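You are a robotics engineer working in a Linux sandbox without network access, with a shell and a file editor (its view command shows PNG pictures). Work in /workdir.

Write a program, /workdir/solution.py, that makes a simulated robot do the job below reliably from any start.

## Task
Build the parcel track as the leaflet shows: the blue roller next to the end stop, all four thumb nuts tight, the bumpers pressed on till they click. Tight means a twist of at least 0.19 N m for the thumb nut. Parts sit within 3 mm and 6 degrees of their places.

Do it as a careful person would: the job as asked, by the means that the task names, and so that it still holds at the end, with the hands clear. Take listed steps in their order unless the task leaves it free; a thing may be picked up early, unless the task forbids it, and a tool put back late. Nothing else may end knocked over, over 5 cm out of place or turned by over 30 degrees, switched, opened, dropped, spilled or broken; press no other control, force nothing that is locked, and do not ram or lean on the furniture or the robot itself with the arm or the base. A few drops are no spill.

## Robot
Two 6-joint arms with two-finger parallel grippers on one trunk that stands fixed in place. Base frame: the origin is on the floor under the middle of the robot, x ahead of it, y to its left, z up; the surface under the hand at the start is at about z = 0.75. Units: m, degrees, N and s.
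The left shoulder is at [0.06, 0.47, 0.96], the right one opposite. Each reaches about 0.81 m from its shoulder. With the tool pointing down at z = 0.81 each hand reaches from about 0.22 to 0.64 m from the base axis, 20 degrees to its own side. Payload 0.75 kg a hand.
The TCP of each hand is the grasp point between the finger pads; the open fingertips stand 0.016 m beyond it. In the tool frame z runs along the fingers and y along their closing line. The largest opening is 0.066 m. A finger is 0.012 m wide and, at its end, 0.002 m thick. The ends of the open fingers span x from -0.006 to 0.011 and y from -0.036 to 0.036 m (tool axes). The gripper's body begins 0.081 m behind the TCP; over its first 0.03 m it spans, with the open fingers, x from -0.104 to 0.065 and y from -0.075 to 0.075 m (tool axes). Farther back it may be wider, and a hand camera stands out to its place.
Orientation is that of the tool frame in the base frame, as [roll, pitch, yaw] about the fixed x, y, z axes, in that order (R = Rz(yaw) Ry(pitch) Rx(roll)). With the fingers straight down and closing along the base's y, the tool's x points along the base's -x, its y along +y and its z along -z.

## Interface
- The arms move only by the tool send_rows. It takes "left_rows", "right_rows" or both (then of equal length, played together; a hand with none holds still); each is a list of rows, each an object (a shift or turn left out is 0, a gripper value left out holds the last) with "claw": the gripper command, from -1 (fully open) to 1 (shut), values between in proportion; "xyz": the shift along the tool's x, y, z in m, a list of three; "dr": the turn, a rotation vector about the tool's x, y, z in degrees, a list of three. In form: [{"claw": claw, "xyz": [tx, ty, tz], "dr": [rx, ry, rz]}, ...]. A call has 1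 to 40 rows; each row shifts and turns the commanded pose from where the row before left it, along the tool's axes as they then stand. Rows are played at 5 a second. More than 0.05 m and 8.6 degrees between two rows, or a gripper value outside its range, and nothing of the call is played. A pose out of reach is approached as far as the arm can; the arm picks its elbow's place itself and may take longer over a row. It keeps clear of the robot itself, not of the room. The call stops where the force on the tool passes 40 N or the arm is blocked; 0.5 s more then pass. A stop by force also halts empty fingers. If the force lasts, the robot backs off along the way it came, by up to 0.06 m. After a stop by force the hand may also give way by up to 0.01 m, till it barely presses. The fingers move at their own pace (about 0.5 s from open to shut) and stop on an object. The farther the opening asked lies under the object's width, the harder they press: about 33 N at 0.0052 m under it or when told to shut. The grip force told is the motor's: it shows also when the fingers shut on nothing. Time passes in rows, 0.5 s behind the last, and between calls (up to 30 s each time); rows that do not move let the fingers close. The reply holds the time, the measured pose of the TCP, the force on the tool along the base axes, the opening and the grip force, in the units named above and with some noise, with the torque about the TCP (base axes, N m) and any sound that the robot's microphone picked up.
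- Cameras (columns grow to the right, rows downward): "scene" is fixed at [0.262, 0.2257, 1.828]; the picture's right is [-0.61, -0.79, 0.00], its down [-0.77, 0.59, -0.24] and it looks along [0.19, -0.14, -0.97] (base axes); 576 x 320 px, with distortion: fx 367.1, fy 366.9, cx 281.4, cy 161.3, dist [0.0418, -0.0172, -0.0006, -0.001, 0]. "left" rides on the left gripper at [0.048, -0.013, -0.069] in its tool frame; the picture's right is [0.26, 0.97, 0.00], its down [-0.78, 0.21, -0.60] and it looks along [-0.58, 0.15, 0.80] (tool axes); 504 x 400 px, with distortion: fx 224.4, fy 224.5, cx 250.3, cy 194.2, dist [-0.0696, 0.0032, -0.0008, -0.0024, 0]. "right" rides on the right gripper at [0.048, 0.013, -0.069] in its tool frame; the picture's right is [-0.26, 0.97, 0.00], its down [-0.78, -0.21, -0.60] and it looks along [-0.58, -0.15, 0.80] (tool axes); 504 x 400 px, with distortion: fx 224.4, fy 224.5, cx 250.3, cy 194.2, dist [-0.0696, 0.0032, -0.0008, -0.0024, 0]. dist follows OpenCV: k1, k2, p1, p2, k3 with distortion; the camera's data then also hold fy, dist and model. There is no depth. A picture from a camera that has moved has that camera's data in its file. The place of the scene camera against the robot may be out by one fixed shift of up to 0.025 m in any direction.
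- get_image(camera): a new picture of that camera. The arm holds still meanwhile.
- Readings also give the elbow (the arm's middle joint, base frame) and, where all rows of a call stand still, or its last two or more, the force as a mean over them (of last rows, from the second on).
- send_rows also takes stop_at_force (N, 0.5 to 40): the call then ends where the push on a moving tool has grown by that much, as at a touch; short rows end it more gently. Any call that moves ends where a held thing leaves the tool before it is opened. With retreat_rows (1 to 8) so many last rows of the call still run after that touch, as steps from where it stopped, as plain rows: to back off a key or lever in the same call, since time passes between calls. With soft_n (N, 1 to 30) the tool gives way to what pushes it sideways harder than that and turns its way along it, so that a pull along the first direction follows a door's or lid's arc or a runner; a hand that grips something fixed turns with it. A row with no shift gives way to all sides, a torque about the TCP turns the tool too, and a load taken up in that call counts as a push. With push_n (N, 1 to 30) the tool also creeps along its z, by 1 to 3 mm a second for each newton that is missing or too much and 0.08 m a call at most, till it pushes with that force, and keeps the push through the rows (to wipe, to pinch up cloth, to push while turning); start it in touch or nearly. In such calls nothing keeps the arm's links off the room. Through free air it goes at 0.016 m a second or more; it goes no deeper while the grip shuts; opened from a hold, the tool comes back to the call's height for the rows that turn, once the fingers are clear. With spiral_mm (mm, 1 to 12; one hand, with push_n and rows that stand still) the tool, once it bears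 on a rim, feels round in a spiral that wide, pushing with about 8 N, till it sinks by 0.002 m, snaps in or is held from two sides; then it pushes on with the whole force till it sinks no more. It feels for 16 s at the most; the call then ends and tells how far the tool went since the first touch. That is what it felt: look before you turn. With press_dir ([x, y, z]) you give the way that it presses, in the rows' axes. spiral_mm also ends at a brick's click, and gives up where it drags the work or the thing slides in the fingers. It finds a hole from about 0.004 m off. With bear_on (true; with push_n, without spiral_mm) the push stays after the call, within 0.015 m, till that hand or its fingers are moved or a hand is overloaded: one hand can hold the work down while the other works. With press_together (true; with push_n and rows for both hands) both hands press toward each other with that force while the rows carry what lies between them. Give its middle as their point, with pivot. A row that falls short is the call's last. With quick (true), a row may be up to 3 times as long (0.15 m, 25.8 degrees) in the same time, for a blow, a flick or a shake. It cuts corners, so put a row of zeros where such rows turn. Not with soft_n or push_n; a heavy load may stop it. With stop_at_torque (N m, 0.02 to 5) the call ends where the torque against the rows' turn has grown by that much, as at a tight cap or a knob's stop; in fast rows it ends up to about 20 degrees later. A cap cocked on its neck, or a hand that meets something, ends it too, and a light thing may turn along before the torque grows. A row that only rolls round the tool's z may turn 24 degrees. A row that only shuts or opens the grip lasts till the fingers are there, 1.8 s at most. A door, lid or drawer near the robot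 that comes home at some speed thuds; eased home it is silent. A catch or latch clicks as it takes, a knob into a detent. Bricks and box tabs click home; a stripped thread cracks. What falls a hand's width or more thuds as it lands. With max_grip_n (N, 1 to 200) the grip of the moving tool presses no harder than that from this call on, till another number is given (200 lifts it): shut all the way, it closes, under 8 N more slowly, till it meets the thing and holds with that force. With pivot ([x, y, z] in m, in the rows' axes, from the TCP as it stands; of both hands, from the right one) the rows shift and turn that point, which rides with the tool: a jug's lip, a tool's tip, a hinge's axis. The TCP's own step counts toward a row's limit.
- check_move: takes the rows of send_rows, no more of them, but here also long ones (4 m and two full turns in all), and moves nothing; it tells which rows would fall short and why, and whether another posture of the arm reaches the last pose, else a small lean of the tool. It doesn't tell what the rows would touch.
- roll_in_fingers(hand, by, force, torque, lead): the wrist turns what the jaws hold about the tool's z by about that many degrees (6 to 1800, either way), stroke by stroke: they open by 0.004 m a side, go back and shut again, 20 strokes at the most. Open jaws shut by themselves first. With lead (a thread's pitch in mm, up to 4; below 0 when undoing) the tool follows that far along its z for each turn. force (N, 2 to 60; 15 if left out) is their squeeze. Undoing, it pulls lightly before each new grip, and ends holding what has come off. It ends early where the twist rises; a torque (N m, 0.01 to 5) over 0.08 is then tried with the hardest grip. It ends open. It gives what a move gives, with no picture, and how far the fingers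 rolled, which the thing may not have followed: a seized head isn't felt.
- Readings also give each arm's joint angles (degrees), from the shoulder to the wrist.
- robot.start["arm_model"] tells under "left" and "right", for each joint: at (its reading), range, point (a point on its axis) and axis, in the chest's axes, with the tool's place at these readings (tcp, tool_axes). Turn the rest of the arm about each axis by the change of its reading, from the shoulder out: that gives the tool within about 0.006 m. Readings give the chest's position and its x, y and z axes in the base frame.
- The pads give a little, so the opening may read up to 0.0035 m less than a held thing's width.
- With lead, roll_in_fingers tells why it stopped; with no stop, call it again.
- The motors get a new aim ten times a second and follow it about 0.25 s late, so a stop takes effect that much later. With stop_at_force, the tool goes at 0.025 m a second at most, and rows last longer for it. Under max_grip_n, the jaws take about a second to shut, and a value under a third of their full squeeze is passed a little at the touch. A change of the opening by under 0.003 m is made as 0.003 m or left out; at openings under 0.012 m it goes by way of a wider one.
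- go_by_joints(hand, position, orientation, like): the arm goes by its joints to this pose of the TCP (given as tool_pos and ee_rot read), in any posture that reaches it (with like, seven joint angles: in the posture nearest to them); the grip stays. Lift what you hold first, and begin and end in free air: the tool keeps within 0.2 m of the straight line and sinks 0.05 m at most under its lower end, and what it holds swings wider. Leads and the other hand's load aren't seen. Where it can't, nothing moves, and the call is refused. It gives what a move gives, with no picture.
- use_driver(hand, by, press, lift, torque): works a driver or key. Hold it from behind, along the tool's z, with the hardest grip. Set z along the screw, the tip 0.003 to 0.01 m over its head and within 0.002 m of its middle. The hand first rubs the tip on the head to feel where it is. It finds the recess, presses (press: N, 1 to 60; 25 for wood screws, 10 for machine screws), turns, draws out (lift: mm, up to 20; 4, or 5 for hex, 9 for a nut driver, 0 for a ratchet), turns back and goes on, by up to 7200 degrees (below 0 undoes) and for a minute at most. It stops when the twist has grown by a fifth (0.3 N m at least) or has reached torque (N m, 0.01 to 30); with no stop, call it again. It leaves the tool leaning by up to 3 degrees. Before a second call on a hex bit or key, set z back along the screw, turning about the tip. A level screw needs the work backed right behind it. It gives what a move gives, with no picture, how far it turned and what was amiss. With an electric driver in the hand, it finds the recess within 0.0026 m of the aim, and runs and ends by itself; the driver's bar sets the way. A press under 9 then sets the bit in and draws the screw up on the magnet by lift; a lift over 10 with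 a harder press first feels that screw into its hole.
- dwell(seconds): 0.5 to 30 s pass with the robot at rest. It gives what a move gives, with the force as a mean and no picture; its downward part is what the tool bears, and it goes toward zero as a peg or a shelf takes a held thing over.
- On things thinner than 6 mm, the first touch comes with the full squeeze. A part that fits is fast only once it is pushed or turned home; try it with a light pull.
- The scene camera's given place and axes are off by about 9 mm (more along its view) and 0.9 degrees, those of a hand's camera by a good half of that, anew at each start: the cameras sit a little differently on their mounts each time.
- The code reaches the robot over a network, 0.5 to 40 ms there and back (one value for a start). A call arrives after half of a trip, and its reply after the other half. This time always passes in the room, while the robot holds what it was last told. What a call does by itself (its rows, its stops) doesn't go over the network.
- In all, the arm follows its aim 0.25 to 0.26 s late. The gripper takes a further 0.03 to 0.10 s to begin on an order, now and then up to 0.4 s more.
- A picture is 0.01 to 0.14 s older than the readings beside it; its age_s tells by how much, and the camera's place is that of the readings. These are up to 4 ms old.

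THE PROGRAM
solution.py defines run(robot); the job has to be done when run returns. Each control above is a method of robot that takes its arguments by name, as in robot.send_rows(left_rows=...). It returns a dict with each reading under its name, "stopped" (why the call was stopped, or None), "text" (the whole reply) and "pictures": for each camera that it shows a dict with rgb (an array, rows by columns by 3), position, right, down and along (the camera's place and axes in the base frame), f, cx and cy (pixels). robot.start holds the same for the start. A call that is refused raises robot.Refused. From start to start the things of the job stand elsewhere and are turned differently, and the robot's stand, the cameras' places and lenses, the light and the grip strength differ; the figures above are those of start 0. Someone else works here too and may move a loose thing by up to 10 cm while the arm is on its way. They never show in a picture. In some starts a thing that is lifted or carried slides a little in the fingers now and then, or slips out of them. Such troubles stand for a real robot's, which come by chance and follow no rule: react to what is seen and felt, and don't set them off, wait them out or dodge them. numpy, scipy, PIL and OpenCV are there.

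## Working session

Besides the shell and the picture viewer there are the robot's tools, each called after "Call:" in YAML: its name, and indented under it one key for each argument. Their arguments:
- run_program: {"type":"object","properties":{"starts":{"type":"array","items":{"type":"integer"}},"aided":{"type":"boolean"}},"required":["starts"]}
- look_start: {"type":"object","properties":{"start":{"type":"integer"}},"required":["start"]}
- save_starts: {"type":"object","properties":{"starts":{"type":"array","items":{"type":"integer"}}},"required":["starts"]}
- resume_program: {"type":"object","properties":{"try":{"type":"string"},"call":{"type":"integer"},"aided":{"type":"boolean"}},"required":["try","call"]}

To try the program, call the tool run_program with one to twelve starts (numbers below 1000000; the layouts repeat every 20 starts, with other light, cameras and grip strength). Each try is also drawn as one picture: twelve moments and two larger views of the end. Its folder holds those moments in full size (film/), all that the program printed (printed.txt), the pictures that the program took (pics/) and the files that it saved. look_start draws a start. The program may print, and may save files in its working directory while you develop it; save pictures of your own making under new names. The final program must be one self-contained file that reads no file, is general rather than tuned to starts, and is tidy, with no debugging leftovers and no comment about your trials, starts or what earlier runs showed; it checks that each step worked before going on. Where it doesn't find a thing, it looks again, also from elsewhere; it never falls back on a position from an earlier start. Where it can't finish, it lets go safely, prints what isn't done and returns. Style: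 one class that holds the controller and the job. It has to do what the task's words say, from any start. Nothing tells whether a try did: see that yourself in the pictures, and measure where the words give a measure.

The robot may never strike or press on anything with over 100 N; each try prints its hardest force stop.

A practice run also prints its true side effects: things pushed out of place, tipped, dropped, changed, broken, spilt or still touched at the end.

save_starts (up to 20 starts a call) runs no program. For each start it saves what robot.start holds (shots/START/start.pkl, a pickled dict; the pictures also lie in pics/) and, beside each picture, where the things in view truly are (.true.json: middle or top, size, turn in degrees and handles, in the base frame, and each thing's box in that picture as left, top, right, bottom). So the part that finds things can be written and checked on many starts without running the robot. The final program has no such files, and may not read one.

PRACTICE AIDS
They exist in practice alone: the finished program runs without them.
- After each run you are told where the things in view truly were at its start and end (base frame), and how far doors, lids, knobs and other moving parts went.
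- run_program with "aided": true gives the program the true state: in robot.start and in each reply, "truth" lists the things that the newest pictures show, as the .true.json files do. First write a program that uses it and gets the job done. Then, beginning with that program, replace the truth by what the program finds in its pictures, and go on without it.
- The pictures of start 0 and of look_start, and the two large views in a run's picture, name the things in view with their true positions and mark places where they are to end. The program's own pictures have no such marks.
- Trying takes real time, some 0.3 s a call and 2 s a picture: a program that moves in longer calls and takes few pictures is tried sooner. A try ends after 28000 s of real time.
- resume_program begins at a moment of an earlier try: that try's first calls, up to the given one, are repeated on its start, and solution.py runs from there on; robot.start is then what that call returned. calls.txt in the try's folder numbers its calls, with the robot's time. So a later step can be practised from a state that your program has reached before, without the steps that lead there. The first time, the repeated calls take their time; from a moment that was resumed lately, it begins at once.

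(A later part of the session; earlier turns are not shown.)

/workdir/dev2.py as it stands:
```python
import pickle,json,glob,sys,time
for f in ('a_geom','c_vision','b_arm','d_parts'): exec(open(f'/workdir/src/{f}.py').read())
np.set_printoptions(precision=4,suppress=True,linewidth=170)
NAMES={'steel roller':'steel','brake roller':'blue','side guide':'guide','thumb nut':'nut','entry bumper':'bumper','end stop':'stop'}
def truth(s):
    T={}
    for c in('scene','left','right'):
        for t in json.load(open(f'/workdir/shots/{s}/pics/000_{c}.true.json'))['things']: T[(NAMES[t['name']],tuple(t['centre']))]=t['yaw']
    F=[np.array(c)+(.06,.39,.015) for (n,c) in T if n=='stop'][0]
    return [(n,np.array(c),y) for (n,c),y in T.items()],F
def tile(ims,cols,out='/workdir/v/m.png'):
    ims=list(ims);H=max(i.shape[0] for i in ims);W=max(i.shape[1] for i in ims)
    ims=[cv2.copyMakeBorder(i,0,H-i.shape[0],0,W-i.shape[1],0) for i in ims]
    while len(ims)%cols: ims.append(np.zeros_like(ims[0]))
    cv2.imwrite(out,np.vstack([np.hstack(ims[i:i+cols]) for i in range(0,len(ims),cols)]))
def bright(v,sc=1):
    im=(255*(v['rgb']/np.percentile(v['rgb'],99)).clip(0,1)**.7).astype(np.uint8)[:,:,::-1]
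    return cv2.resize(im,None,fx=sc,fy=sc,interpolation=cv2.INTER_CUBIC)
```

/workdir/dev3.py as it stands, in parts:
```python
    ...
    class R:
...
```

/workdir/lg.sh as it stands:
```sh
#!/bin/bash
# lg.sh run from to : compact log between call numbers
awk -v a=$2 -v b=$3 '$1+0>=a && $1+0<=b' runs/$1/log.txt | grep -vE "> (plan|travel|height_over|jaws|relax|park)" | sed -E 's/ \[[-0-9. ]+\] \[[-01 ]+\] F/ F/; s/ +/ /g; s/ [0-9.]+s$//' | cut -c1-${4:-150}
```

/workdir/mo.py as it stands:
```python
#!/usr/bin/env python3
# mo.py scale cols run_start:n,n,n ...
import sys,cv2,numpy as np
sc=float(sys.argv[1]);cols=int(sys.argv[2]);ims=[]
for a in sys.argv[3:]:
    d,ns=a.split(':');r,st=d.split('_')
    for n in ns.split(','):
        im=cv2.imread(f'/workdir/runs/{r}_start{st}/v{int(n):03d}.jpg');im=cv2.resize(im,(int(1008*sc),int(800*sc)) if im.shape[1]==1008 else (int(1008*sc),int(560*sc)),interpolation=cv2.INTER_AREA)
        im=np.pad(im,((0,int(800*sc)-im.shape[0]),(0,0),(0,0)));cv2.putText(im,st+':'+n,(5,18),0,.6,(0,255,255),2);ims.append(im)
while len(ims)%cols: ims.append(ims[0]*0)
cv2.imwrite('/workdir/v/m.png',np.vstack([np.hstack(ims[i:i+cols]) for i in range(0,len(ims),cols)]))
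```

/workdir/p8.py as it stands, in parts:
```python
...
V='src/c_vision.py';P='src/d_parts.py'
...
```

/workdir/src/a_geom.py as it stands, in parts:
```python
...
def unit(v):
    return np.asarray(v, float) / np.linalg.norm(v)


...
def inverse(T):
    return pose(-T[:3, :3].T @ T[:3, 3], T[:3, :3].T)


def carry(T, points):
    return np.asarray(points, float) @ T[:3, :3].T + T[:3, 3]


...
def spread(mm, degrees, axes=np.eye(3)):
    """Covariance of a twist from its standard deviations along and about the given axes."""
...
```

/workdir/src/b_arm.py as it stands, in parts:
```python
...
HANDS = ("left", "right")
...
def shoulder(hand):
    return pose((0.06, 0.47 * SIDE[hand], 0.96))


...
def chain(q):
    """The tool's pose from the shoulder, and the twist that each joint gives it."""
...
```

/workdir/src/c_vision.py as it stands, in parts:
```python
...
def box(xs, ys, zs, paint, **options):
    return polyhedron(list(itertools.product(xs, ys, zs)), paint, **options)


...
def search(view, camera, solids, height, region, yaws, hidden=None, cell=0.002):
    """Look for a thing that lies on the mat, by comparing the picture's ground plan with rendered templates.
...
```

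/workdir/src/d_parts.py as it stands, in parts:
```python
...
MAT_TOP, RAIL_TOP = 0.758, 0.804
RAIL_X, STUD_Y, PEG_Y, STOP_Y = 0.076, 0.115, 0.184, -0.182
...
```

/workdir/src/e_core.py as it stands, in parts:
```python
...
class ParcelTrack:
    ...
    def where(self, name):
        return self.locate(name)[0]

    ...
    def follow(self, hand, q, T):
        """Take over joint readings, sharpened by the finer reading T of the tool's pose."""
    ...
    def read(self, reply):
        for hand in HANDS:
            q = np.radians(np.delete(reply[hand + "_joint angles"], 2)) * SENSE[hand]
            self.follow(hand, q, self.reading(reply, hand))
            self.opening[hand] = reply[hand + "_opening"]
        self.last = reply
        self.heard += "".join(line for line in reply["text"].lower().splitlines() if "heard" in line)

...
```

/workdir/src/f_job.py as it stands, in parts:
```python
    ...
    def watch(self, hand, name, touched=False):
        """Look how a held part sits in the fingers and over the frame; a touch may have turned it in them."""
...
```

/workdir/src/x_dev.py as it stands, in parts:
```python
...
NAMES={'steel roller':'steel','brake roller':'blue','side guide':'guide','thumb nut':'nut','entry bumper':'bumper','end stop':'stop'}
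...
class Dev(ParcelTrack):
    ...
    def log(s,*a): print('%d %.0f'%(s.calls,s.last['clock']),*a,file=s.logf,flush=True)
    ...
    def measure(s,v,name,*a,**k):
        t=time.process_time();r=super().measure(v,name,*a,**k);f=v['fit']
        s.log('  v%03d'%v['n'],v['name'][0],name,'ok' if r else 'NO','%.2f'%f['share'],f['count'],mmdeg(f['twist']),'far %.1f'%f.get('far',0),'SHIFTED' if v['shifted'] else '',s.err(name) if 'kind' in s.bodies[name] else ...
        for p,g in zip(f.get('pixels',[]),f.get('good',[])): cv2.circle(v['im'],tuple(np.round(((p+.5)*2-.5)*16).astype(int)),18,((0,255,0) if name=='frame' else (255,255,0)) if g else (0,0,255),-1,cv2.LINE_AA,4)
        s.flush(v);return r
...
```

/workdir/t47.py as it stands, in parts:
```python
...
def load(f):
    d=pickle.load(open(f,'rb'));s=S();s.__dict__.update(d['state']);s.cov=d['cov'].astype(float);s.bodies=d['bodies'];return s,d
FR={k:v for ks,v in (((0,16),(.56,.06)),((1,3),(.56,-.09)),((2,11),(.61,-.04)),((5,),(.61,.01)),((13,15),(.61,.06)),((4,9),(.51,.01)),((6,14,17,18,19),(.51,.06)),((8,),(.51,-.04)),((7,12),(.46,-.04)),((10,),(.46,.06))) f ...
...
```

```bash
cd /workdir && cat > t55.py <<'E'
# stop threading: truth (rel. nominal frame) against the estimate (rel. estimated frame), at each touch
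import sys,glob,pickle
from t47 import *
for r in sorted(glob.glob('runs/%s_start*'%sys.argv[1])):
    if sys.argv[2:] and r.split('start')[1] not in sys.argv[2:]: continue
    F=np.array(FR[int(r.split('start')[1])%20]);out=[];L=open(r+'/log.txt').read().split('\n')
    touch=[]
    for i,l in enumerate(L):
        if '> height_over stop' in l: touch.append((L[i-1].split()[2],float(L[i+1].split()[-1])))
    for v,h in touch:
        s,d=load(r+'/'+v+'.pkl');t=[t for t in d['truth'] if t['name']=='end stop']
        fr=[t for t in d['truth'] if t['name']=='track frame']
        if not t: continue
        t=t[0];U=inverse(s.where('frame'))@s.where('stop 1');sg=np.sign(U[0,0])
        bot=carry(U,(0,0,-.031))
        out.append('T%+.0f,%+.0f/%d/%d E%+.1f,%+.1f/%.1f r%.1f h%.0f'%(1e3*(t['centre'][0]-F[0]),1e3*(t['centre'][1]-F[1]-STOP_Y),(t['yaw']+180)%180-90,t['tilt'],1e3*U[0,3],1e3*(U[1,3]-STOP_Y),np.degrees(np.arcsin(sg*U[1,0])),np.degrees(U[1,2]),h))
    print(r[-2:],len(out),' | '.join(out[:3]+['..']+out[-3:] if len(out)>6 else out))
E
python3 t55.py 024
```

```text
41 9 T+0,+2/-1/3 E+1.4,-1.2/-0.6 r0.1 h24 | T+2,+4/0/0 E+3.3,+0.6/0.0 r-0.1 h24 | T+1,+1/-1/2 E+2.6,-2.1/-0.6 r0.0 h24 | .. | T+0,+4/0/0 E+1.5,+1.4/-0.1 r-0.1 h26 | T-1,-0/0/0 E+0.8,-3.2/0.4 r1.4 h16 | T-1,-0/0/0 E+0.7,-2.4/0.2 r0.2 h-1
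53 7 T+1,+5/0/0 E+1.7,+1.3/1.0 r0.9 h25 | T+1,+3/-1/1 E+1.9,-0.3/-0.0 r0.0 h25 | T+1,+2/-1/1 E+1.4,-1.5/-0.3 r-0.2 h25 | .. | T+1,+5/0/1 E+1.9,+1.9/0.4 r-0.5 h26 | T+1,+0/0/0 E+1.2,-2.8/0.4 r0.3 h19 | T+1,+0/0/0 E+1.6,-2.4/0.4 r0.3 h0
56 12 T+1,+3/0/1 E+1.4,+0.3/0.1 r-0.2 h25 | T+0,+4/0/2 E+0.6,+1.8/0.4 r-0.4 h24 | T+1,+1/-1/3 E+1.3,-1.7/-0.4 r-0.3 h24 | .. | T+1,+3/0/2 E+1.3,+1.0/-0.1 r-0.2 h24 | T-1,-1/0/1 E-0.3,-3.1/-0.1 r0.5 h16 | T+0,+0/0/2 E-0.1,-1.9/0.0 r0.1 h-1
62 2 T-1,+0/0/1 E+0.6,-2.6/-0.2 r1.8 h16 | T-1,+0/0/1 E+0.6,-2.7/-0.1 r0.3 h-1
64 28 T+0,+4/-1/1 E+0.3,+1.3/0.1 r-0.4 h25 | T+1,+3/-1/1 E+0.6,+0.6/-0.1 r-0.2 h25 | T+1,+1/-2/3 E+1.3,-1.7/-0.6 r-0.4 h24 | .. | T+5,+5/-1/1 E+4.4,+2.7/-0.1 r-0.0 h25 | T+2,+0/0/1 E+1.6,-2.3/0.4 r0.3 h18 | T+1,+0/0/1 E+1.4,-1.5/0.2 r0.1 h1
65 4 T+1,+3/0/0 E+1.8,+1.1/-0.1 r-0.4 h25 | T+0,+4/0/0 E+1.0,+1.2/0.4 r-0.2 h25 | T+1,+1/0/0 E+1.5,-2.5/0.7 r2.1 h19 | T+1,+0/0/1 E+1.6,-2.7/0.4 r0.3 h1
66 14 T+2,+3/0/1 E+2.0,+0.8/-0.1 r0.0 h25 | T+1,+4/0/1 E+0.6,+1.7/0.0 r-0.2 h25 | T+2,+1/-1/2 E+1.1,-1.3/-0.4 r-0.3 h24 | .. | T+4,+5/0/2 E+3.6,+3.3/0.2 r-0.5 h25 | T+1,-1/0/2 E+1.0,-2.2/0.3 r0.1 h18 | T+1,+0/0/2 E+0.8,-1.6/0.1 r0.1 h-0
67 23 T+1,+2/-1/3 E+1.5,-1.2/-0.5 r0.1 h23 | T+3,+5/-1/1 E+2.8,+1.7/-0.3 r-0.4 h25 | T+2,+3/-1/1 E+2.6,+0.4/-0.2 r-0.2 h25 | .. | T+4,+5/-1/0 E+3.6,+1.9/-0.1 r0.0 h24 | T+1,+0/0/1 E+1.5,-3.0/0.5 r0.2 h17 | T+1,+0/0/1 E+1.1,-2.0/0.4 r0.2 h0
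70 9 T+1,+2/1/1 E+1.1,+0.1/1.0 r1.6 h24 | T+0,+4/0/1 E+0.2,+1.1/0.5 r-0.4 h24 | T+2,+1/-1/3 E+1.3,-1.9/-0.4 r-0.4 h24 | .. | T+1,+5/0/1 E+0.9,+2.2/0.3 r-0.2 h25 | T+0,+0/0/1 E-0.1,-3.0/0.1 r0.1 h17 | T+0,+0/0/1 E-0.3,-1.5/0.1 r0.0 h-1
75 4 T+0,+3/0/0 E+0.4,+0.3/-0.1 r-0.2 h24 | T+1,+4/0/0 E+1.6,+1.7/0.1 r-0.4 h26 | T+0,+0/0/0 E+0.2,-3.4/0.5 r2.8 h16 | T+1,-1/0/2 E+1.5,-4.3/0.1 r0.6 h-0
78 4 T+1,+1/-1/2 E+1.1,-1.3/-0.2 r0.0 h24 | T+1,+3/0/1 E+1.3,+1.1/0.0 r-0.1 h25 | T+1,+0/0/1 E+1.3,-2.4/0.1 r0.0 h19 | T+1,+0/0/1 E+0.7,-1.9/0.2 r-0.3 h1
83 42 T+0,+4/0/1 E+2.0,-0.8/0.0 r-0.2 h24 | T+0,+5/-1/0 E+1.8,+0.2/0.1 r-0.0 h24 | T+0,+4/-1/1 E+1.8,-0.6/0.1 r-0.1 h24 | .. | T+1,+7/-1/1 E+2.1,+1.5/-0.2 r-0.2 h24 | T+0,+5/-1/1 E+1.4,-0.8/-0.1 r-0.1 h24 | T+1,+5/-1/1 E+2.9,-0.6/-0.0 r-0.0 h24
```

```bash
cd /workdir && for s in 41 53 56 62 66 70; do grep -A1 -E "> sits (stop|blue)" runs/024_start$s/log.txt | grep "   sits" | tr '\n' ' '; echo; done; ./lg.sh 024_start62 285 320 140 | head -70; ./mo.py 0.9 2 024_62:118,119
```

```text
297 613     sits True [-1.1  0.3  0.4  1.1  0.4  0. ] 388 714     sits True [-0.1  0.2  0.3  0.1  1.   0.9] 
301 556     sits True [-0.7  0.   0.5  0.7  0.   0.1] 380 642     sits True [-1.   0.   0.8  1.   1.2  1.3] 
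236 461     sits True [-0.2  0.7  0.5  0.2  0.3  0.5] 360 587     sits True [-0.2  0.3  0.9  0.2  0.6  1.5] 
290 621     sits False [ 0.5  1.2  1.4 -0.6  4.   1.5] 293 630     sits True [-0.3  0.4  0.3  0.3  0.8  0.2] 318 673     sits True [-0.1  0.2  0.2  0.1  0.9  1.1] 
234 470     sits True [-0.6  0.3  0.3  0.6  0.2  0.1] 356 594     sits True [-0.5  0.2  0.7  0.5  0.2  1. ] 
245 473     sits True [ 0.2  0.8  0.4 -0.2  0.9  0.5] 342 575     sits True [ 0.2  0.7  0.7 -0.2  0.6  1.4] 
285 616 v094 l frame ok 0.60 201 [-0.0 -0.0 0.1|-0.0 0.0 0.0] far 0.2
285 616 v094 l blue 1 ok 0.69 59 [-0.3 0.1 -0.1|0.0 -0.0 0.0] far 0.4 [-4.2 1.9 0. ]
286 616 v095 r frame ok 0.59 135 [0.3 -0.2 -0.2|0.0 -0.0 -0.0] far 1.0
286 616 v095 r blue 1 ok 0.54 126 [0.1 -0.0 0.1|-0.0 0.2 0.0] far 0.8 [-3.7 2.3 0.5]
286 616 height_over 0.7
286 616 > release right blue 1 frame
287 618 op 0.0252 26.8 F [0.1, 1.2, -2.7] [-0.1, 0.1, 0.02] at [ 0.5818 -0.1764 0.8064]
288 619 op 0.034 0.1 F [5.6, 2.9, -1.2] [-0.09, 0.08, 0.02] at [ 0.5829 -0.1756 0.8072]
289 621 drive r 6 [1.8 0.9 5.6|0.5 -0.4 0.1] F [1.7, 0.0, -4.1]
289 621 > confirm right blue 1
290 621 v096 l frame ok 0.63 210 [0.1 0.0 0.0|0.0 0.0 0.0] far 0.4
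290 621 v096 l blue 1 ok 0.71 69 [-0.5 1.4 0.0|-0.0 -1.0 1.8] far 0.8 SHIFTED [-4.7 2.8 0. ]
290 621 > sits blue 1
290 621 sits False [ 0.5 1.2 1.4 -0.6 4. 1.5]
291 628 drive r 24 [-0.1 -0.7 1.7|-0.2 -0.5 0.0] F [4.5, -2.8, 0.7]
291 628 > face left 0.15
292 630 drive l 4 [-0.1 -0.6 1.1|0.0 -0.2 0.0] F [14.1, -11.2, -3.0]
292 630 face left dist 270 [ 0.28 -0.87 -0.4 ] [-36. 55. 44. -42. 44. 49.]
293 630 v097 l frame ok 0.60 215 [0.2 0.2 0.3|-0.0 -0.0 0.0] far 0.4
293 630 v097 l blue 1 ok 0.83 74 [0.3 0.7 -0.1|0.0 -0.2 0.1] far 0.8 [-3.9 2. -0.1]
293 630 > sits blue 1
293 630 sits True [-0.3 0.4 0.3 0.3 0.8 0.2]
294 638 drive l 31 [-0.6 -0.8 0.1|-0.2 0.0 -0.2] F [6.0, 1.8, 0.0]
294 638 DONE blue 1 {'centre': [0.611, -0.178, 0.796], 'yaw': -90.0, 'tilt': 90, 'foot_top_z': [0.779, 0.813]}
294 638 CHECKPOINT 07
294 638 STEP 8 stop [ 0. -0.182 0.005] 0
294 638 > fit_long stop 1
294 638 > fetch stop 1
294 638 plan 0.2 grasp [ 1. 0. 29.] tool z [ 0.17 -0. -0.98] q [ 5. 31. 94. -1. 44. 9.]
294 638 > pick right stop 1
294 638 > seize right stop 1
295 642 drive r 15 [-0.4 0.2 -1.1|0.1 0.3 -0.1] F [-5.6, -1.0, 0.5]
296 642 v098 r frame ok 1.00 37 [0.9 0.7 1.8|0.2 -0.1 -0.1] far 0.6
296 642 v098 r stop 1 ok 0.81 90 [0.2 1.4 -0.4|-0.2 0.0 0.0] far 1.1 [-3.5 0.2 -0. ]
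296 642 > grip right stop 1
297 643 drive r 2 [0.4 -0.0 0.9|-0.1 -0.0 -0.2] F [0.2, 0.4, 2.1]
298 645 drive r 5 [0.5 0.1 0.3|-0.1 -0.0 0.1] F [2.4, -0.3, 2.7]
299 646 op 0.0052 27.1 F [-0.7, 0.3, 4.0] [-0.07, 0.02, -0.02] at [ 0.5481 -0.4297 0.8184]
300 648 drive r 4 [-0.5 -0.1 -1.2|-0.0 -0.2 -0.1] F [1.9, 0.6, -5.6]
300 648 > thread right stop 1 0.026
300 648 > line_up right stop 1 0.026
301 652 drive r 15 [0.0 -0.2 -0.6|-0.1 -0.0 0.2] F [-12.5, -5.0, -1.5]
301 652 > face left 0.17
302 660 drive l 32 [0.1 -2.0 2.5|-0.3 -0.2 0.1] F [-6.4, 5.3, 0.7]
302 660 face left dist 290 [ 0.46 -0.8 -0.4 ] [-45. 48. 53. -24. 31. 22.]
303 660 v099 l frame ok 0.63 264 [0.2 0.2 0.9|-0.1 -0.0 0.1] far 0.6
303 660 v099 l stop 1 ok 0.86 112 [0.9 -2.7 -1.0|-1.0 -0.1 0.5] far 1.8 [-2. -1.4 -1.7]
304 660 v100 r frame ok 0.73 87 [1.8 -2.4 -2.0|-0.4 -0.1 -0.3] far 2.7
304 660 v100 r stop 1 ok 0.95 58 [0.3 0.5 -0.4|1.1 0.0 0.3] far 2.8 [-2.3 0.6 -0.8]
305 662 drive r 2 [0.7 0.2 -0.0|0.1 -0.0 0.2] F [0.8, 1.2, 2.1]
306 662 v101 l frame ok 0.62 216 [-0.0 0.2 0.2|-0.0 0.0 0.0] far 0.9
306 662 v101 l stop 1 ok 0.76 103 [0.4 -0.9 0.0|-0.1 -0.6 0.0] far 1.4 [-1.8 -1.1 -1.2]
307 662 v102 r frame ok 0.76 77 [0.3 -0.6 -0.4|-0.1 -0.0 -0.0] far 1.3
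307 662 v102 r stop 1 ok 0.91 66 [0.1 0.1 -0.2|0.0 0.1 0.1] far 1.5 [-1.9 0.5 -0.1]
308 664 drive r 1 [0.4 -0.5 1.2|0.1 -0.4 0.2] F [-7.8, -4.0, -0.2]
309 666 drive r 4 [0.5 -1.4 -1.6|-0.1 -0.2 0.0] F [-1.7, -1.3, 3.7]
310 666 v103 l frame ok 0.59 199 [-0.0 0.2 -0.1|-0.0 0.0 -0.0] far 0.8
310 666 v103 l stop 1 ok 0.94 115 [-0.1 -1.3 -0.8|-1.7 1.3 -0.2] far 2.2 SHIFTED [-1.3 -1.1 -1.1]
311 666 v104 r frame ok 0.63 52 [0.1 -0.7 -0.6|-0.1 0.0 -0.0] far 1.2
311 666 v104 r stop 1 ok 0.69 48 [0.3 -0.4 -0.2|0.1 -0.1 0.4] far 1.1 [-1.3 -1.1 -1. ]
311 666 height_over 16.5
312 668 drive r 5 [0.5 -2.7 0.0|-0.3 -0.1 0.0] F [12.8, 5.3, -0.1]
313 668 v105 l frame ok 0.67 218 [0.1 0.2 -0.1|-0.0 -0.0 0.0] far 0.8
313 668 v105 l stop 1 ok 0.90 66 [-0.1 -0.3 -0.4|-0.0 0.2 -0.0] far 0.4 [-1.4 -1.4 -1.6]
314 668 v106 r frame ok 0.65 44 [0.3 -0.4 -0.1|-0.1 -0.1 0.1] far 1.0
314 668 v106 r stop 1 ok 0.62 43 [0.0 -0.0 -0.0|0.0 0.1 0.1] far 1.2 [-1.4 -0.8 -1.3]
314 668 height_over -1.0
314 668 > release right stop 1 frame
315 670 op 0.0052 27.0 F [10.8, 4.4, 1.7] [-0.03, 0.43, 0.0] at [ 0.6068 -0.223 0.8387]
316 671 op 0.0192 0.1 F [8.1, 4.0, -0.6] [-0.16, 0.1, 0.02] at [ 0.6066 -0.2224 0.8385]
```

```bash
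cd /workdir && cat mo.py zo.py; ./mo.py 0.95 2 024_56:94,95 024_62:105,107; python3 -c "
import cv2;print(cv2.imread('/workdir/v/m.png').shape)"
```

```text
#!/usr/bin/env python3
# mo.py scale cols run_start:n,n,n ...
import sys,cv2,numpy as np
sc=float(sys.argv[1]);cols=int(sys.argv[2]);ims=[]
for a in sys.argv[3:]:
    d,ns=a.split(':');r,st=d.split('_')
    for n in ns.split(','):
        im=cv2.imread(f'/workdir/runs/{r}_start{st}/v{int(n):03d}.jpg');im=cv2.resize(im,(int(1008*sc),int(800*sc)) if im.shape[1]==1008 else (int(1008*sc),int(560*sc)),interpolation=cv2.INTER_AREA)
        im=np.pad(im,((0,int(800*sc)-im.shape[0]),(0,0),(0,0)));cv2.putText(im,st+':'+n,(5,18),0,.6,(0,255,255),2);ims.append(im)
while len(ims)%cols: ims.append(ims[0]*0)
cv2.imwrite('/workdir/v/m.png',np.vstack([np.hstack(ims[i:i+cols]) for i in range(0,len(ims),cols)]))
#!/usr/bin/env python3
# zo.py run_start:n:x0,y0,x1,y1 ... crops of the overlay pictures (2x coordinates), enlarged
import sys,cv2,numpy as np
ims=[]
for a in sys.argv[2:]:
    d,n,b=a.split(':');r,st=d.split('_');x0,y0,x1,y1=map(int,b.split(','))
    im=cv2.imread(f'/workdir/runs/{r}_start{st}/v{int(n):03d}.jpg')[y0:y1,x0:x1];s=float(sys.argv[1]);ims.append(cv2.resize(im,None,fx=s,fy=s,interpolation=cv2.INTER_CUBIC))
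W=max(i.shape[1] for i in ims);cv2.imwrite('/workdir/v/m.png',np.vstack([np.pad(i,((0,4),(0,W-i.shape[1]),(0,0))) for i in ims]))
(1520, 1914, 3)
```

View /workdir/v/m.png

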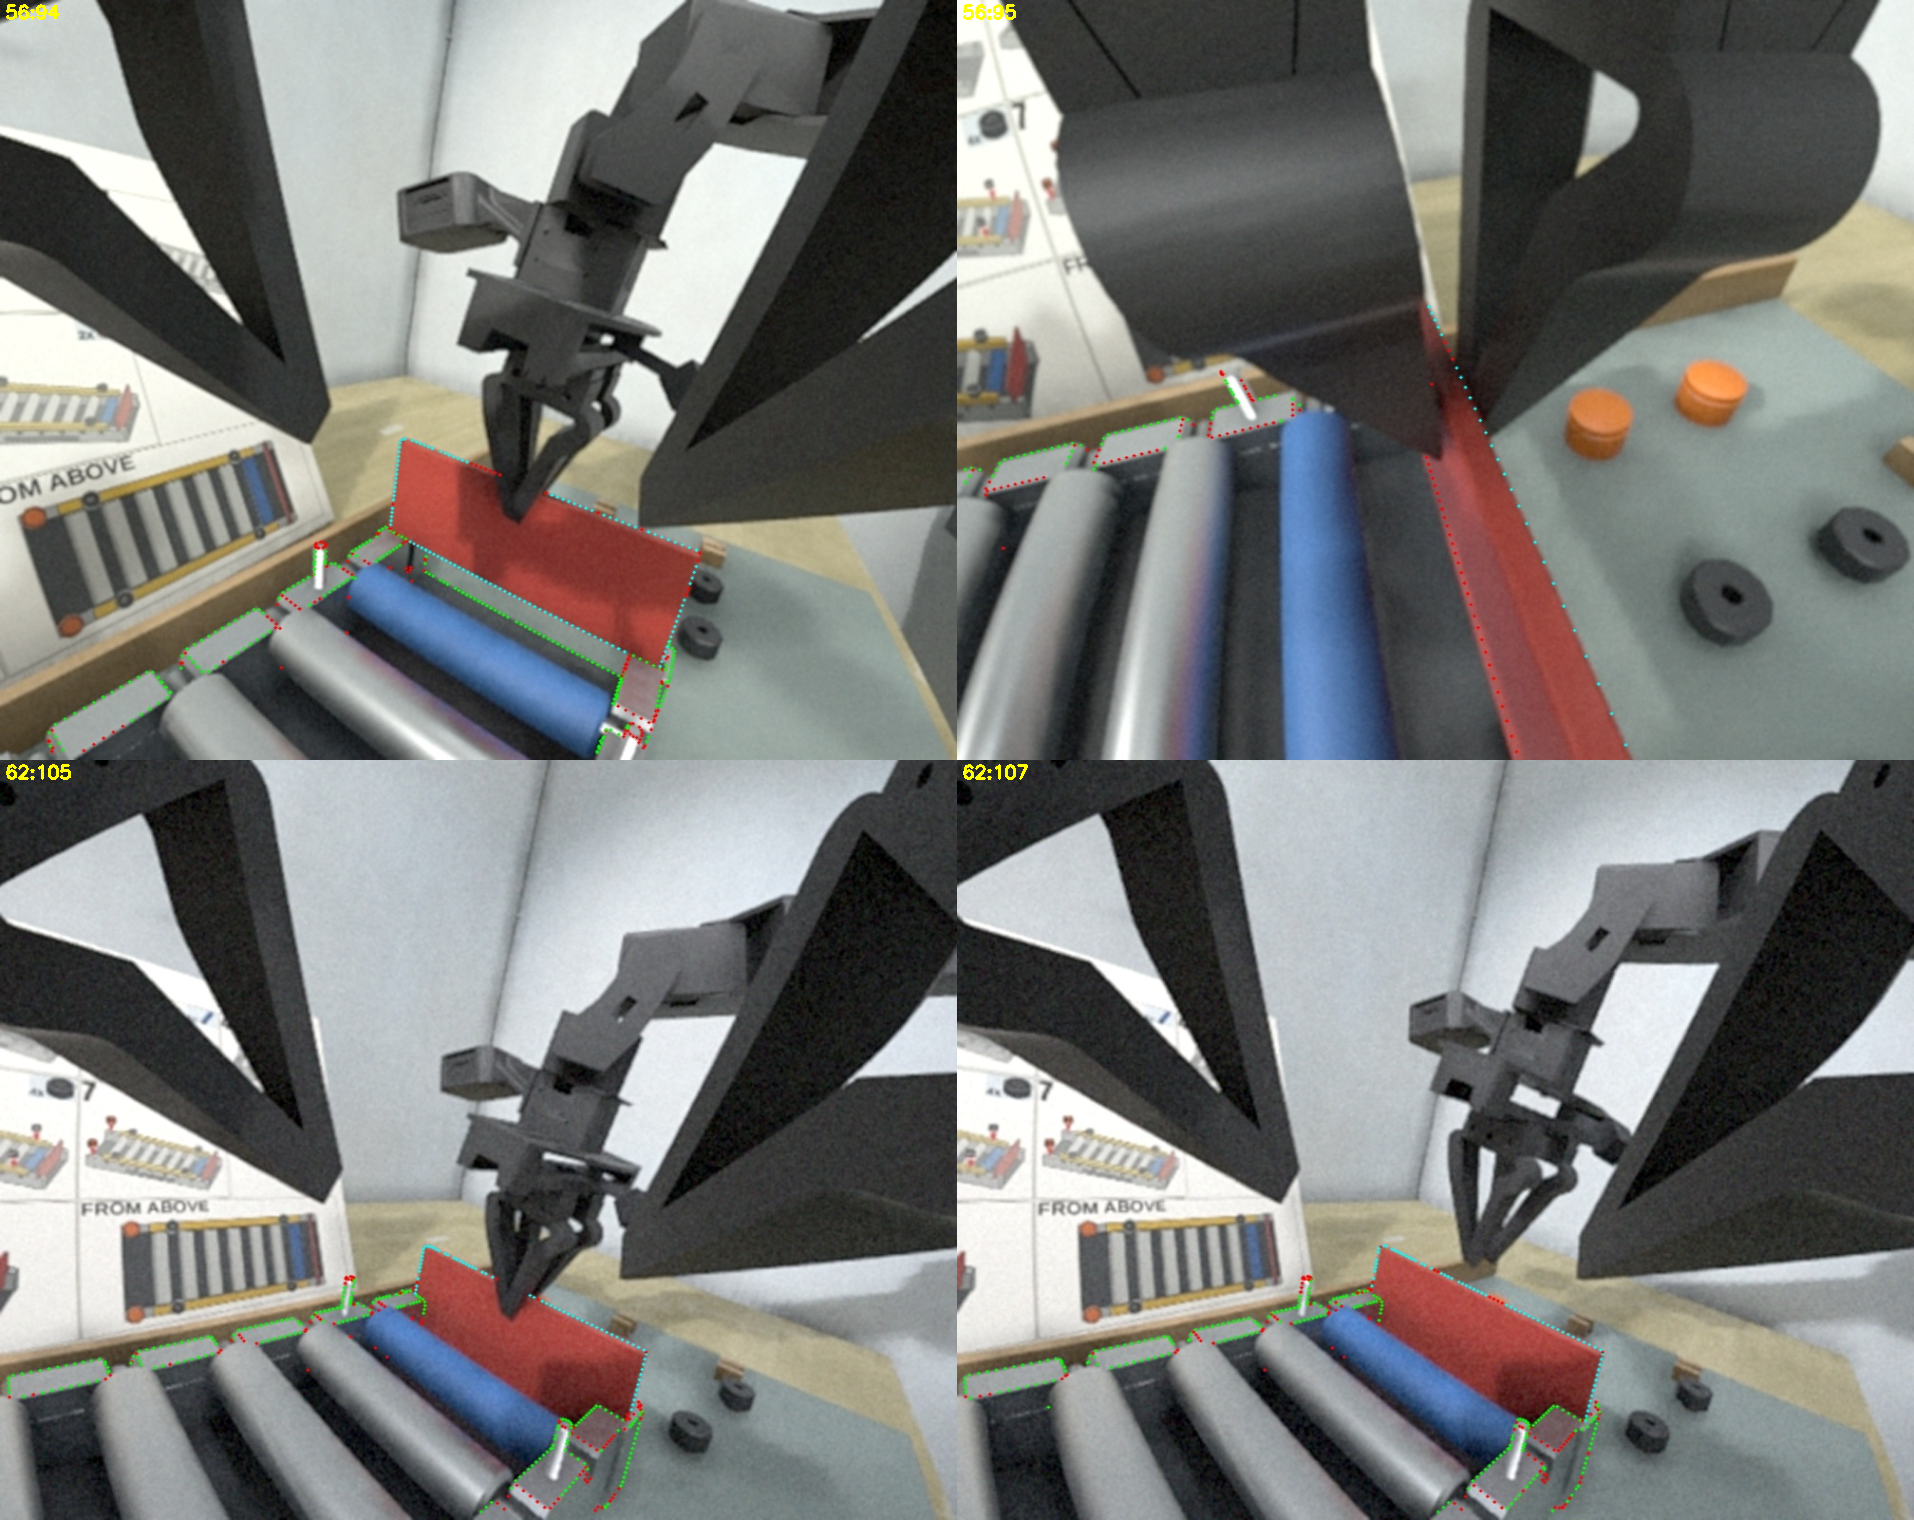

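```bash
cd /workdir && cat t54.py; cat > t56.py <<'E'
import pickle,cv2,numpy as np,sys
ims=[]
for f,(x0,y0,x1,y1) in (('024_start56/v089',(0,0,504,400)),('024_start62/v098',(0,0,504,400))):
    d=pickle.load(open('runs/'+f+'.pkl','rb'));r=np.asarray(d['raw']['rgb']).astype(np.float32)
    im=(255*(r/np.percentile(r,99)).clip(0,1)**.7).astype(np.uint8)[::-1,::-1,::-1]
    ims.append(cv2.resize(im,None,fx=1.8,fy=1.8,interpolation=cv2.INTER_CUBIC))
cv2.imwrite('v/m.png',np.hstack(ims))
E
python3 t56.py
```

```text
# offline: re-measure saved views; prints shares and the error of part-vs-frame
import sys,re
from dev3 import *
from t47 import FR
def one(f,name,wide=None):
    s,v=load(f);s.frame_seen=0
    s.measure(v,'frame');fs=v['fit']['share'],v['fit']['count'];ff=v['fit']
    b=s.bodies[name];held=b['parent'] in HANDS
    if held and v['name'].split()[0]!=b['parent']:
        s.cov[b['span'],b['span']]+=spread((2,0,1),(0,1,0))
    s.measure(v,name,0.1,doubt=SLIP if held else SHOVE)
    k=b['kind'];p=s.where(name)[:3,3];c=[np.array(t['centre']) for t in s.truth if NAMES.get(t['name'])==k]
    st=int(re.search(r'start(\d+)',f)[1]);F=np.r_[FR[st%20],RAIL_TOP]
    e=(p-s.where('frame')[:3,3])-(min(c,key=lambda c:np.linalg.norm(c-p))-F)
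    return fs,v['fit'],e*1e3,v,ff
if __name__=='__main__':
    L=[]
    for r in sorted(glob.glob('runs/021_start4[1568]')+glob.glob('runs/021_start5[02]')):
        ctx=None
        for l in open(r+'/log.txt'):
            w=l.split()
            if len(w)>3 and w[2]=='>' and w[3] in('seize','line_up','confirm','hand_over'): ctx=w[3];n=0
            m=re.search(r'v(\d+) ([lr]) (steel \d|blue \d) (ok|NO)',l)
            if m and ctx in('seize','line_up'):
                n+=1
                if n==1: L.append((ctx,r+'/v%s.pkl'%m[1],m[3]))
    R={}
    for ctx,f,name in L[int(sys.argv[1])::2]:
        fs,fit,e,v,_=one(f,name);R.setdefault(ctx,[]).append([fs[0],fit['share'],*e])
    for k,a in R.items(): a=np.array(a);print(k,len(a),'min',a.min(0)[:2].round(2),'mean',a.mean(0).round(2),'sd',a.std(0).round(2))
    if sys.argv[1]=='0':
      for n,name in [(60,'blue 1'),(62,'blue 1'),(64,'blue 1'),(68,'blue 1'),(70,'blue 1'),(74,'blue 1'),(76,'stop 1'),(80,'stop 1'),(88,'guide 1'),(90,'guide 1')]:
        fs,fit,e,v,_=one('runs/023_start42/v%03d.pkl'%n,name);print(n,name,'frame %.2f %d'%fs,'part %.2f %d'%(fit['share'],fit['count']),e.round(1))
    else:
      for n in (48,49): fs,fit,e,v,_=one('runs/021_start52/v%03d.pkl'%n,'steel 5');print(n,'frame %.2f %d'%fs,'part %.2f %d'%(fit['share'],fit['count']),e.round(1))
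      for n in (29,37,49): fs,fit,e,v,_=one('runs/019_start27/v%03d.pkl'%n,'steel 1');print('mirage',n,'part %.2f %d'%(fit['share'],fit['count']))
```

View /workdir/v/m.png

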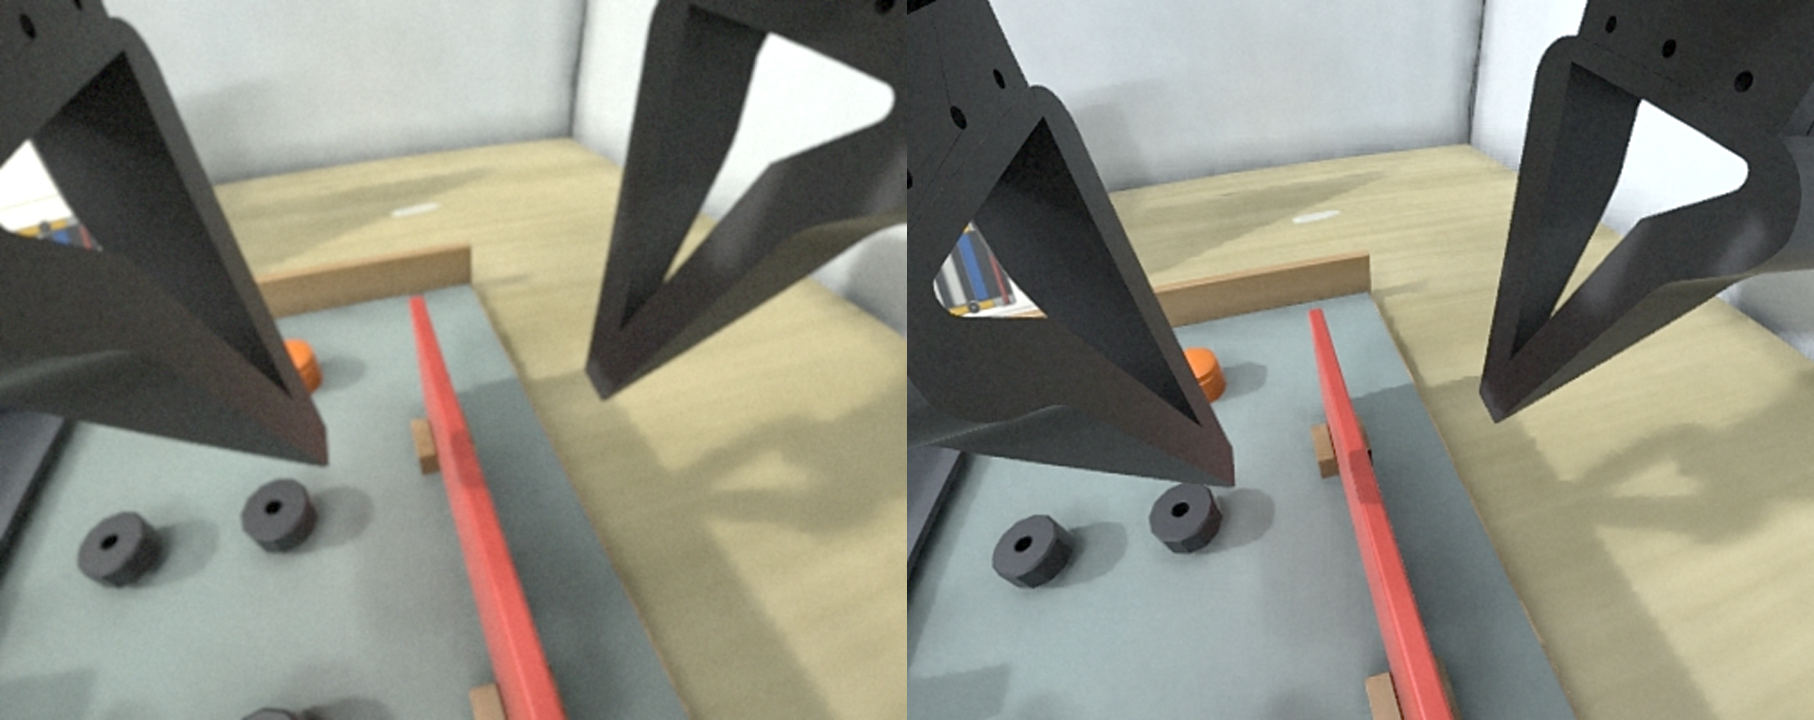

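```bash
cd /workdir && cat > t57.py <<'E'
# depth error of single observer views, for shrunk models
import sys,re
from dev3 import *
from t47 import FR
def seqs(r):
    out=[];cur=None
    for l in open(r+'/log.txt'):
        w=l.split()
        if len(w)>5 and w[2]=='>' and w[3]=='line_up' and w[5] in('steel','blue','stop','guide'): cur=dict(hand=w[4],name=w[5]+' '+w[6],views=[]);out.append(cur)
        elif len(w)>3 and (w[2] in('FAIL','DONE') or w[2]=='>' and w[3] in('release','set_down')): cur=None
        elif cur is not None:
            m=re.search(r'v(\d+) ([lr]) frame',l)
            if m: cur['views'].append((m[1],m[2]))
    return out
def truth(s,name,st):
    k=s.bodies[name]['kind'];p=s.where(name)[:3,3];c=[np.array(t['centre']) for t in s.truth if NAMES.get(t['name'])==k]
    F=np.r_[FR[st%20],RAIL_TOP]
    return carry(inverse(s.where('frame')),p)-(min(c,key=lambda c:np.linalg.norm(c-p))-F)
if __name__=='__main__':
  kind=sys.argv[1];R={}
  for r in sorted(glob.glob('runs/024_start*')):
    st=int(r.split('start')[1])
    for q in [q for q in seqs(r) if q['name'].split()[0]==kind][:2]:
        for n,e in [v for v in q['views'] if v[1]!=q['hand'][0]][:2]:
            for c in (0,.0004,.0008) if kind in('stop','guide') else (0,):
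                s,v=load(r+'/v%s.pkl'%n);name=q['name'];b=s.bodies[name]
                if kind=='stop': b['solids']=[box((-.083+c,.083-c),(-.003+c,.003-c),(-.031+c,.031-c),'stop')]
                if kind=='guide': b['solids']=[box((-.155+c,.155-c),(-.0075+c,.0075-c),(-.007+c,.007-c),'guide')]+b['solids'][1:]
                s.measure(v,'frame');s.cov[b['span'],b['span']]+=spread(3,1)
                if s.measure(v,name):
                    e=truth(s,name,st)*1e3;u=unit(s.where(name)[:3,3]-s.where(v['name'])[:3,3]);R.setdefault(c,[]).append([v['fit']['share'],e@u,*e])
  for c,a in R.items(): a=np.array(a);print(kind,c,len(a),'mean',a.mean(0).round(2),'sd',a.std(0).round(2))
E
(python3 t57.py stop; python3 t57.py blue) & (python3 t57.py guide; python3 t57.py steel); wait
```

```text
stop 0 30 mean [ 0.89  3.5   0.31 -3.16 -1.61] sd [0.04 1.01 0.74 0.95 0.44]
stop 0.0004 30 mean [ 0.9   1.09 -0.2  -1.06 -0.58] sd [0.04 0.76 0.43 0.72 0.4 ]
stop 0.0008 30 mean [ 0.89 -1.35 -0.7   1.07  0.47] sd [0.05 0.65 0.42 0.59 0.39]
blue 0 24 mean [ 0.71  0.33 -0.39 -0.47  0.01] sd [0.06 0.99 0.57 0.88 0.56]
guide 0 40 mean [ 0.85 -1.77  0.71 -4.09 -0.3 ] sd [ 0.11 10.62  1.56 17.4   1.22]
guide 0.0004 40 mean [ 0.77 -5.77 -3.79 -3.85  2.79] sd [ 0.09 10.88  1.5  16.73  1.37]
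guide 0.0008 39 mean [ 0.66 -6.24 -5.66 -1.82  3.71] sd [ 0.11  8.59  3.39 12.77  2.24]
steel 0 48 mean [ 0.63 -0.29  0.26 -0.21  0.34] sd [0.06 1.53 0.72 1.28 0.95]
```

```bash
cd /workdir && cat > t58.py <<'E'
# replay the pictures of each line_up/thread with the present filter; error of part-vs-frame after each pair
import sys,re
from t57 import *
def replay(r,q,nmax=6):
    st=int(r.split('start')[1]);name=q['name'];hand=q['hand'];V=q['views']
    s,_=load(r+'/v%s.pkl'%V[0][0]);s.frame_seen=0;errs=[];k=[0];L=open(r+'/log.txt').read()
    class R:
        def get_image(_,camera):
            d=pickle.load(open(r+'/v%s.pkl'%V[k[0]][0],'rb'));k[0]+=1;assert d['eye']==camera,(d['eye'],camera);s.truth=d['truth']
            return dict(pictures={camera:d['raw']})
    s.robot=R()
    while k[0]<len(V) and len(errs)<nmax:
        d=pickle.load(open(r+'/v%s.pkl'%V[k[0]][0],'rb'))
        for h in HANDS: s.follow(h,d['state']['q'][h],shoulder(h)@chain(d['state']['q'][h])[0])
        s.opening=d['state']['opening']
        touched=bool(re.search(r'height_over[^\n]*\n(?:(?!line_up).|\n)*?v%s|v%s[^\n]*\n(?:[^\n]* v\d+[^\n]*\n)*[^\n]*> height_over'%(V[k[0]][0],V[k[0]][0]),L[L.index('v%s '%V[0][0]):L.index('v%s '%V[k[0]][0])+900]))
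        try: s.watch(hand,name,touched)
        except (IndexError,RuntimeError): break
        errs.append(truth(s,name,st)*1e3)
    return np.array(errs)
if __name__=='__main__':
  for kind in sys.argv[2:]:
    A=[]
    for r in sorted(glob.glob('runs/%s_start*'%sys.argv[1])):
        for q in [q for q in seqs(r) if q['name'].split()[0]==kind and q['views']][:2]:
            e=replay(r,q,4)
            if len(e)>1:
                A.append(e[1:].mean(0))
                if kind!='steel' and os.environ.get('V'): print(r[-2:],q['hand'][0],q['name'],q['views'][0][0],' '.join('(%.1f %.1f %.1f)'%tuple(x) for x in e))
    A=np.array(A);print(kind,len(A),'median',np.median(A,0).round(2),'sd',A.std(0).round(2),'mad',(1.48*np.median(abs(A-np.median(A,0)),0)).round(2))
E
(V=1 python3 t58.py 024 guide > /tmp/a) & python3 t58.py 024 stop blue steel; wait; cat /tmp/a
```

```text
stop 15 median [ 0.35 -2.57 -1.52] sd [0.63 0.75 0.53] mad [0.74 0.71 0.74]
blue 12 median [-0.2   0.06  0.39] sd [0.31 0.3  0.23] mad [0.28 0.27 0.2 ]
steel 24 median [-0.08  0.3   0.33] sd [0.44 0.2  0.45] mad [0.53 0.19 0.44]
41 r guide 1 148 (0.8 0.8 -0.6) (0.6 0.4 -0.5) (1.2 0.6 -0.7)
41 r guide 2 156 (-0.1 0.9 0.1) (0.6 0.5 0.0) (0.3 0.2 -0.6) (-0.1 0.3 0.2)
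53 l guide 1 134 (0.7 0.2 -0.6) (0.5 0.2 -1.4) (0.6 0.2 -0.8)
53 l guide 2 142 (-1.0 0.4 0.8) (-0.8 -0.3 -0.2) (-0.8 0.6 0.1) (-0.1 0.2 0.5)
56 l guide 2 142 (0.4 0.7 -1.3) (1.4 0.2 -1.8) (-0.1 1.9 -0.7) (0.8 1.0 -2.1)
56 l guide 1 174 (-0.2 0.2 0.8) (-0.4 -0.4 0.1) (-0.5 0.4 0.5) (-1.0 0.1 1.0)
62 r guide 1 111 (0.8 -0.1 0.1) (0.3 0.3 0.0) (1.3 -0.1 -0.6)
62 r guide 2 119 (0.2 0.9 -0.6) (-0.0 -0.0 0.1) (0.3 0.6 -0.4) (0.0 0.6 0.0)
64 l guide 1 218 (0.0 0.6 -0.8) (-0.4 1.0 -0.5)
64 l guide 2 224 (-0.3 0.5 0.4) (-1.4 0.2 1.1) (-1.3 0.1 0.4) (-0.4 0.1 1.5)
65 l guide 2 126 (1.9 -0.5 -2.5) (1.6 -0.6 -2.5) (1.3 -0.1 -1.5) (0.8 -0.3 -2.5)
65 l guide 1 142 (-0.6 0.3 0.7) (-0.6 0.3 0.5) (-0.8 0.6 1.0) (-0.1 0.8 0.8)
66 l guide 1 148 (-0.4 0.0 0.1) (-0.6 0.6 -0.1) (-0.7 0.6 0.4)
66 l guide 2 156 (-0.3 -0.4 0.8) (-0.8 -0.3 0.7) (-0.9 0.3 0.6) (-0.2 -0.4 0.6)
67 r guide 1 198 (0.0 0.3 -0.6) (0.0 1.0 -0.7) (0.4 0.3 0.6)
67 r guide 2 206 (-0.1 -0.0 0.5) (-0.6 0.2 0.4) (-0.4 0.2 0.1) (0.3 -0.4 0.1)
70 l guide 1 134 (0.6 0.6 -0.5) (0.9 0.9 -0.1) (0.5 0.7 -1.0) (0.4 1.1 -1.0)
70 l guide 2 148 (-0.4 1.3 0.7) (-0.2 0.6 1.3) (-0.1 1.3 0.6) (-0.3 1.0 1.3)
75 l guide 1 112 (1.1 1.0 -0.9) (0.0 0.5 -0.2) (0.8 0.6 0.1)
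75 l guide 2 120 (0.5 0.0 1.1) (0.2 1.3 0.9) (0.1 0.2 1.6) (0.1 0.8 1.5)
78 l guide 1 107 (0.0 -76.6 0.8) (-0.0 -77.1 1.2) (0.1 -76.8 -5.2) (0.3 -77.0 0.8)
guide 21 median [ 0.13  0.41 -0.08] sd [ 0.6  16.48  0.86] mad [0.79 0.44 0.87]
```

```bash
cd /workdir && awk '/STEP 9 /,/height_over/' runs/024_start78/log.txt | grep -vE "drive|> (travel|jaws|relax|park)" | cut -c1-160 | head -50; grep -n "guide" runs/024_start78/log.txt | head -8;  ./mo.py 0.62 3 024_78:13,106,107,108,109,110
```

```text
276 528 STEP 9 guide [0.076 0.    0.007] 0
276 528 > fit_long guide 1
276 528 > fetch guide 1
276 528 > plan left guide 1
276 528   plan 5.4 grasp [-30.   0.  12.] tool z [ 0.   -0.64 -0.77] q [-39.  36. 107. -77.  31. 115.]
276 528 > plan right guide 1
276 528 > plan left guide 1
276 528   plan 3.4 grasp [-46.   0.  13.] tool z [ 0.   -0.34 -0.94] q [-43.  34.  99. -29.  35.  67.]
276 528 > plan right guide 1
276 528 > plan right guide 1
276 528   plan 7.1 grasp [-65.   6.   6.] tool z [ 0.64  0.35 -0.69] q [ 44.  56.  55. -26.  28. -31.]
276 528 > plan right guide 1
276 528   plan 3.3 grasp [-46.   0.  13.] tool z [-0.    0.34 -0.94] q [ 51.  47.  74.  20.  46. -47.]
276 528 > plan left guide 1
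276 528   plan 3.9 grasp [-50.   0.  12.] tool z [ 0.   -0.64 -0.77] q [-23.  58.  47. -44.  64.  83.]
276 528 > plan left guide 1
277 535 > pick left guide 1
277 535 > seize left guide 1
279 542   v106 l frame ok 0.60 143 [0.8 -2.1 0.9|-0.0 -0.3 -0.2] far 1.7   0.3s
279 542   v106 l guide 1 ok 0.75 106 [-2.2 -0.0 0.3|0.0 0.0 0.2] far 3.3  [  4.8 -76.    0.1] 0.3s
279 542 > grip left guide 1
284 549     op 0.0142 31.0 F [-4.4, 3.8, 3.9] [0.05, -0.02, 0.1] at [0.3755 0.0837 0.7773]
285 551 > thread left guide 1 0.0095
285 551 > line_up left guide 1 0.0095
286 556 > face right 0.17
287 563     face right dist 170 [ 0.73  0.   -0.69] [ 46.  47.  49. -22.  66.  55.]
288 563   v107 r frame ok 0.73 177 [-0.0 -1.1 0.5|-0.2 -0.0 -0.0] far 1.0   0.3s
288 563   v107 r guide 1 ok 0.56 132 [0.9 0.5 1.0|-0.3 -0.6 -0.1] far 0.8  [  3.5 -72.4   1.1] 0.4s
289 563   v108 l frame ok 0.54 114 [-0.3 0.1 -0.2|0.0 -0.1 -0.1] far 0.8   0.3s
289 563   v108 l guide 1 ok 0.68 77 [0.2 0.1 0.2|0.4 0.3 0.6] far 1.6  [  4.4 -72.2   0.8] 0.1s
293 567   v109 r frame ok 0.77 178 [0.1 0.0 0.0|0.0 -0.0 -0.0] far 0.4   0.2s
293 567   v109 r guide 1 ok 0.51 129 [0.0 -0.0 -0.2|-0.0 -0.1 0.0] far 0.5  [  3.4 -72.7   1.1] 0.4s
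294 567   v110 l frame ok 0.57 108 [-0.0 0.1 0.0|-0.0 -0.0 -0.0] far 0.5   0.2s
294 567   v110 l guide 1 ok 0.56 64 [0.0 -0.0 0.2|-0.0 0.1 -0.0] far 0.6  [  4.2 -72.6   1.2] 0.1s
301 575   v111 r frame ok 0.68 138 [-0.4 -0.1 -0.4|-0.0 0.0 0.1] far 1.3   0.1s
301 575   v111 r guide 1 NO 0.30 75 [0.0 0.0 -1.2|5.0 -0.1 -0.1] far 2.6  [  3.3 -72.6  -3.1] 0.4s
302 575   v112 l frame ok 0.58 97 [-0.3 0.1 -0.3|0.0 -0.0 0.0] far 0.8   0.2s
302 575   v112 l guide 1 ok 0.60 56 [0.0 0.3 -2.0|5.0 0.1 -0.0] far 2.5  [  4.3 -72.2  -5.2] 0.2s
302 575 > height_over guide 1
58:34 72   v015 s guide 1 ok 0.99 153 [1.0 -0.3 0.3|0.0 -0.2 0.3] far 0.4  [3.8 1.8 0. ] 0.1s
59:34 72   v015 s guide 2 ok 0.97 142 [1.0 -2.0 0.7|0.1 -0.0 -0.2] far 0.4  [3.  1.7 0. ] 0.1s
685:276 528 STEP 9 guide [0.076 0.    0.007] 0
686:276 528 > fit_long guide 1
687:276 528 > fetch guide 1
688:276 528 > plan left guide 1
690:276 528 > plan right guide 1
691:276 528 > plan left guide 1
```

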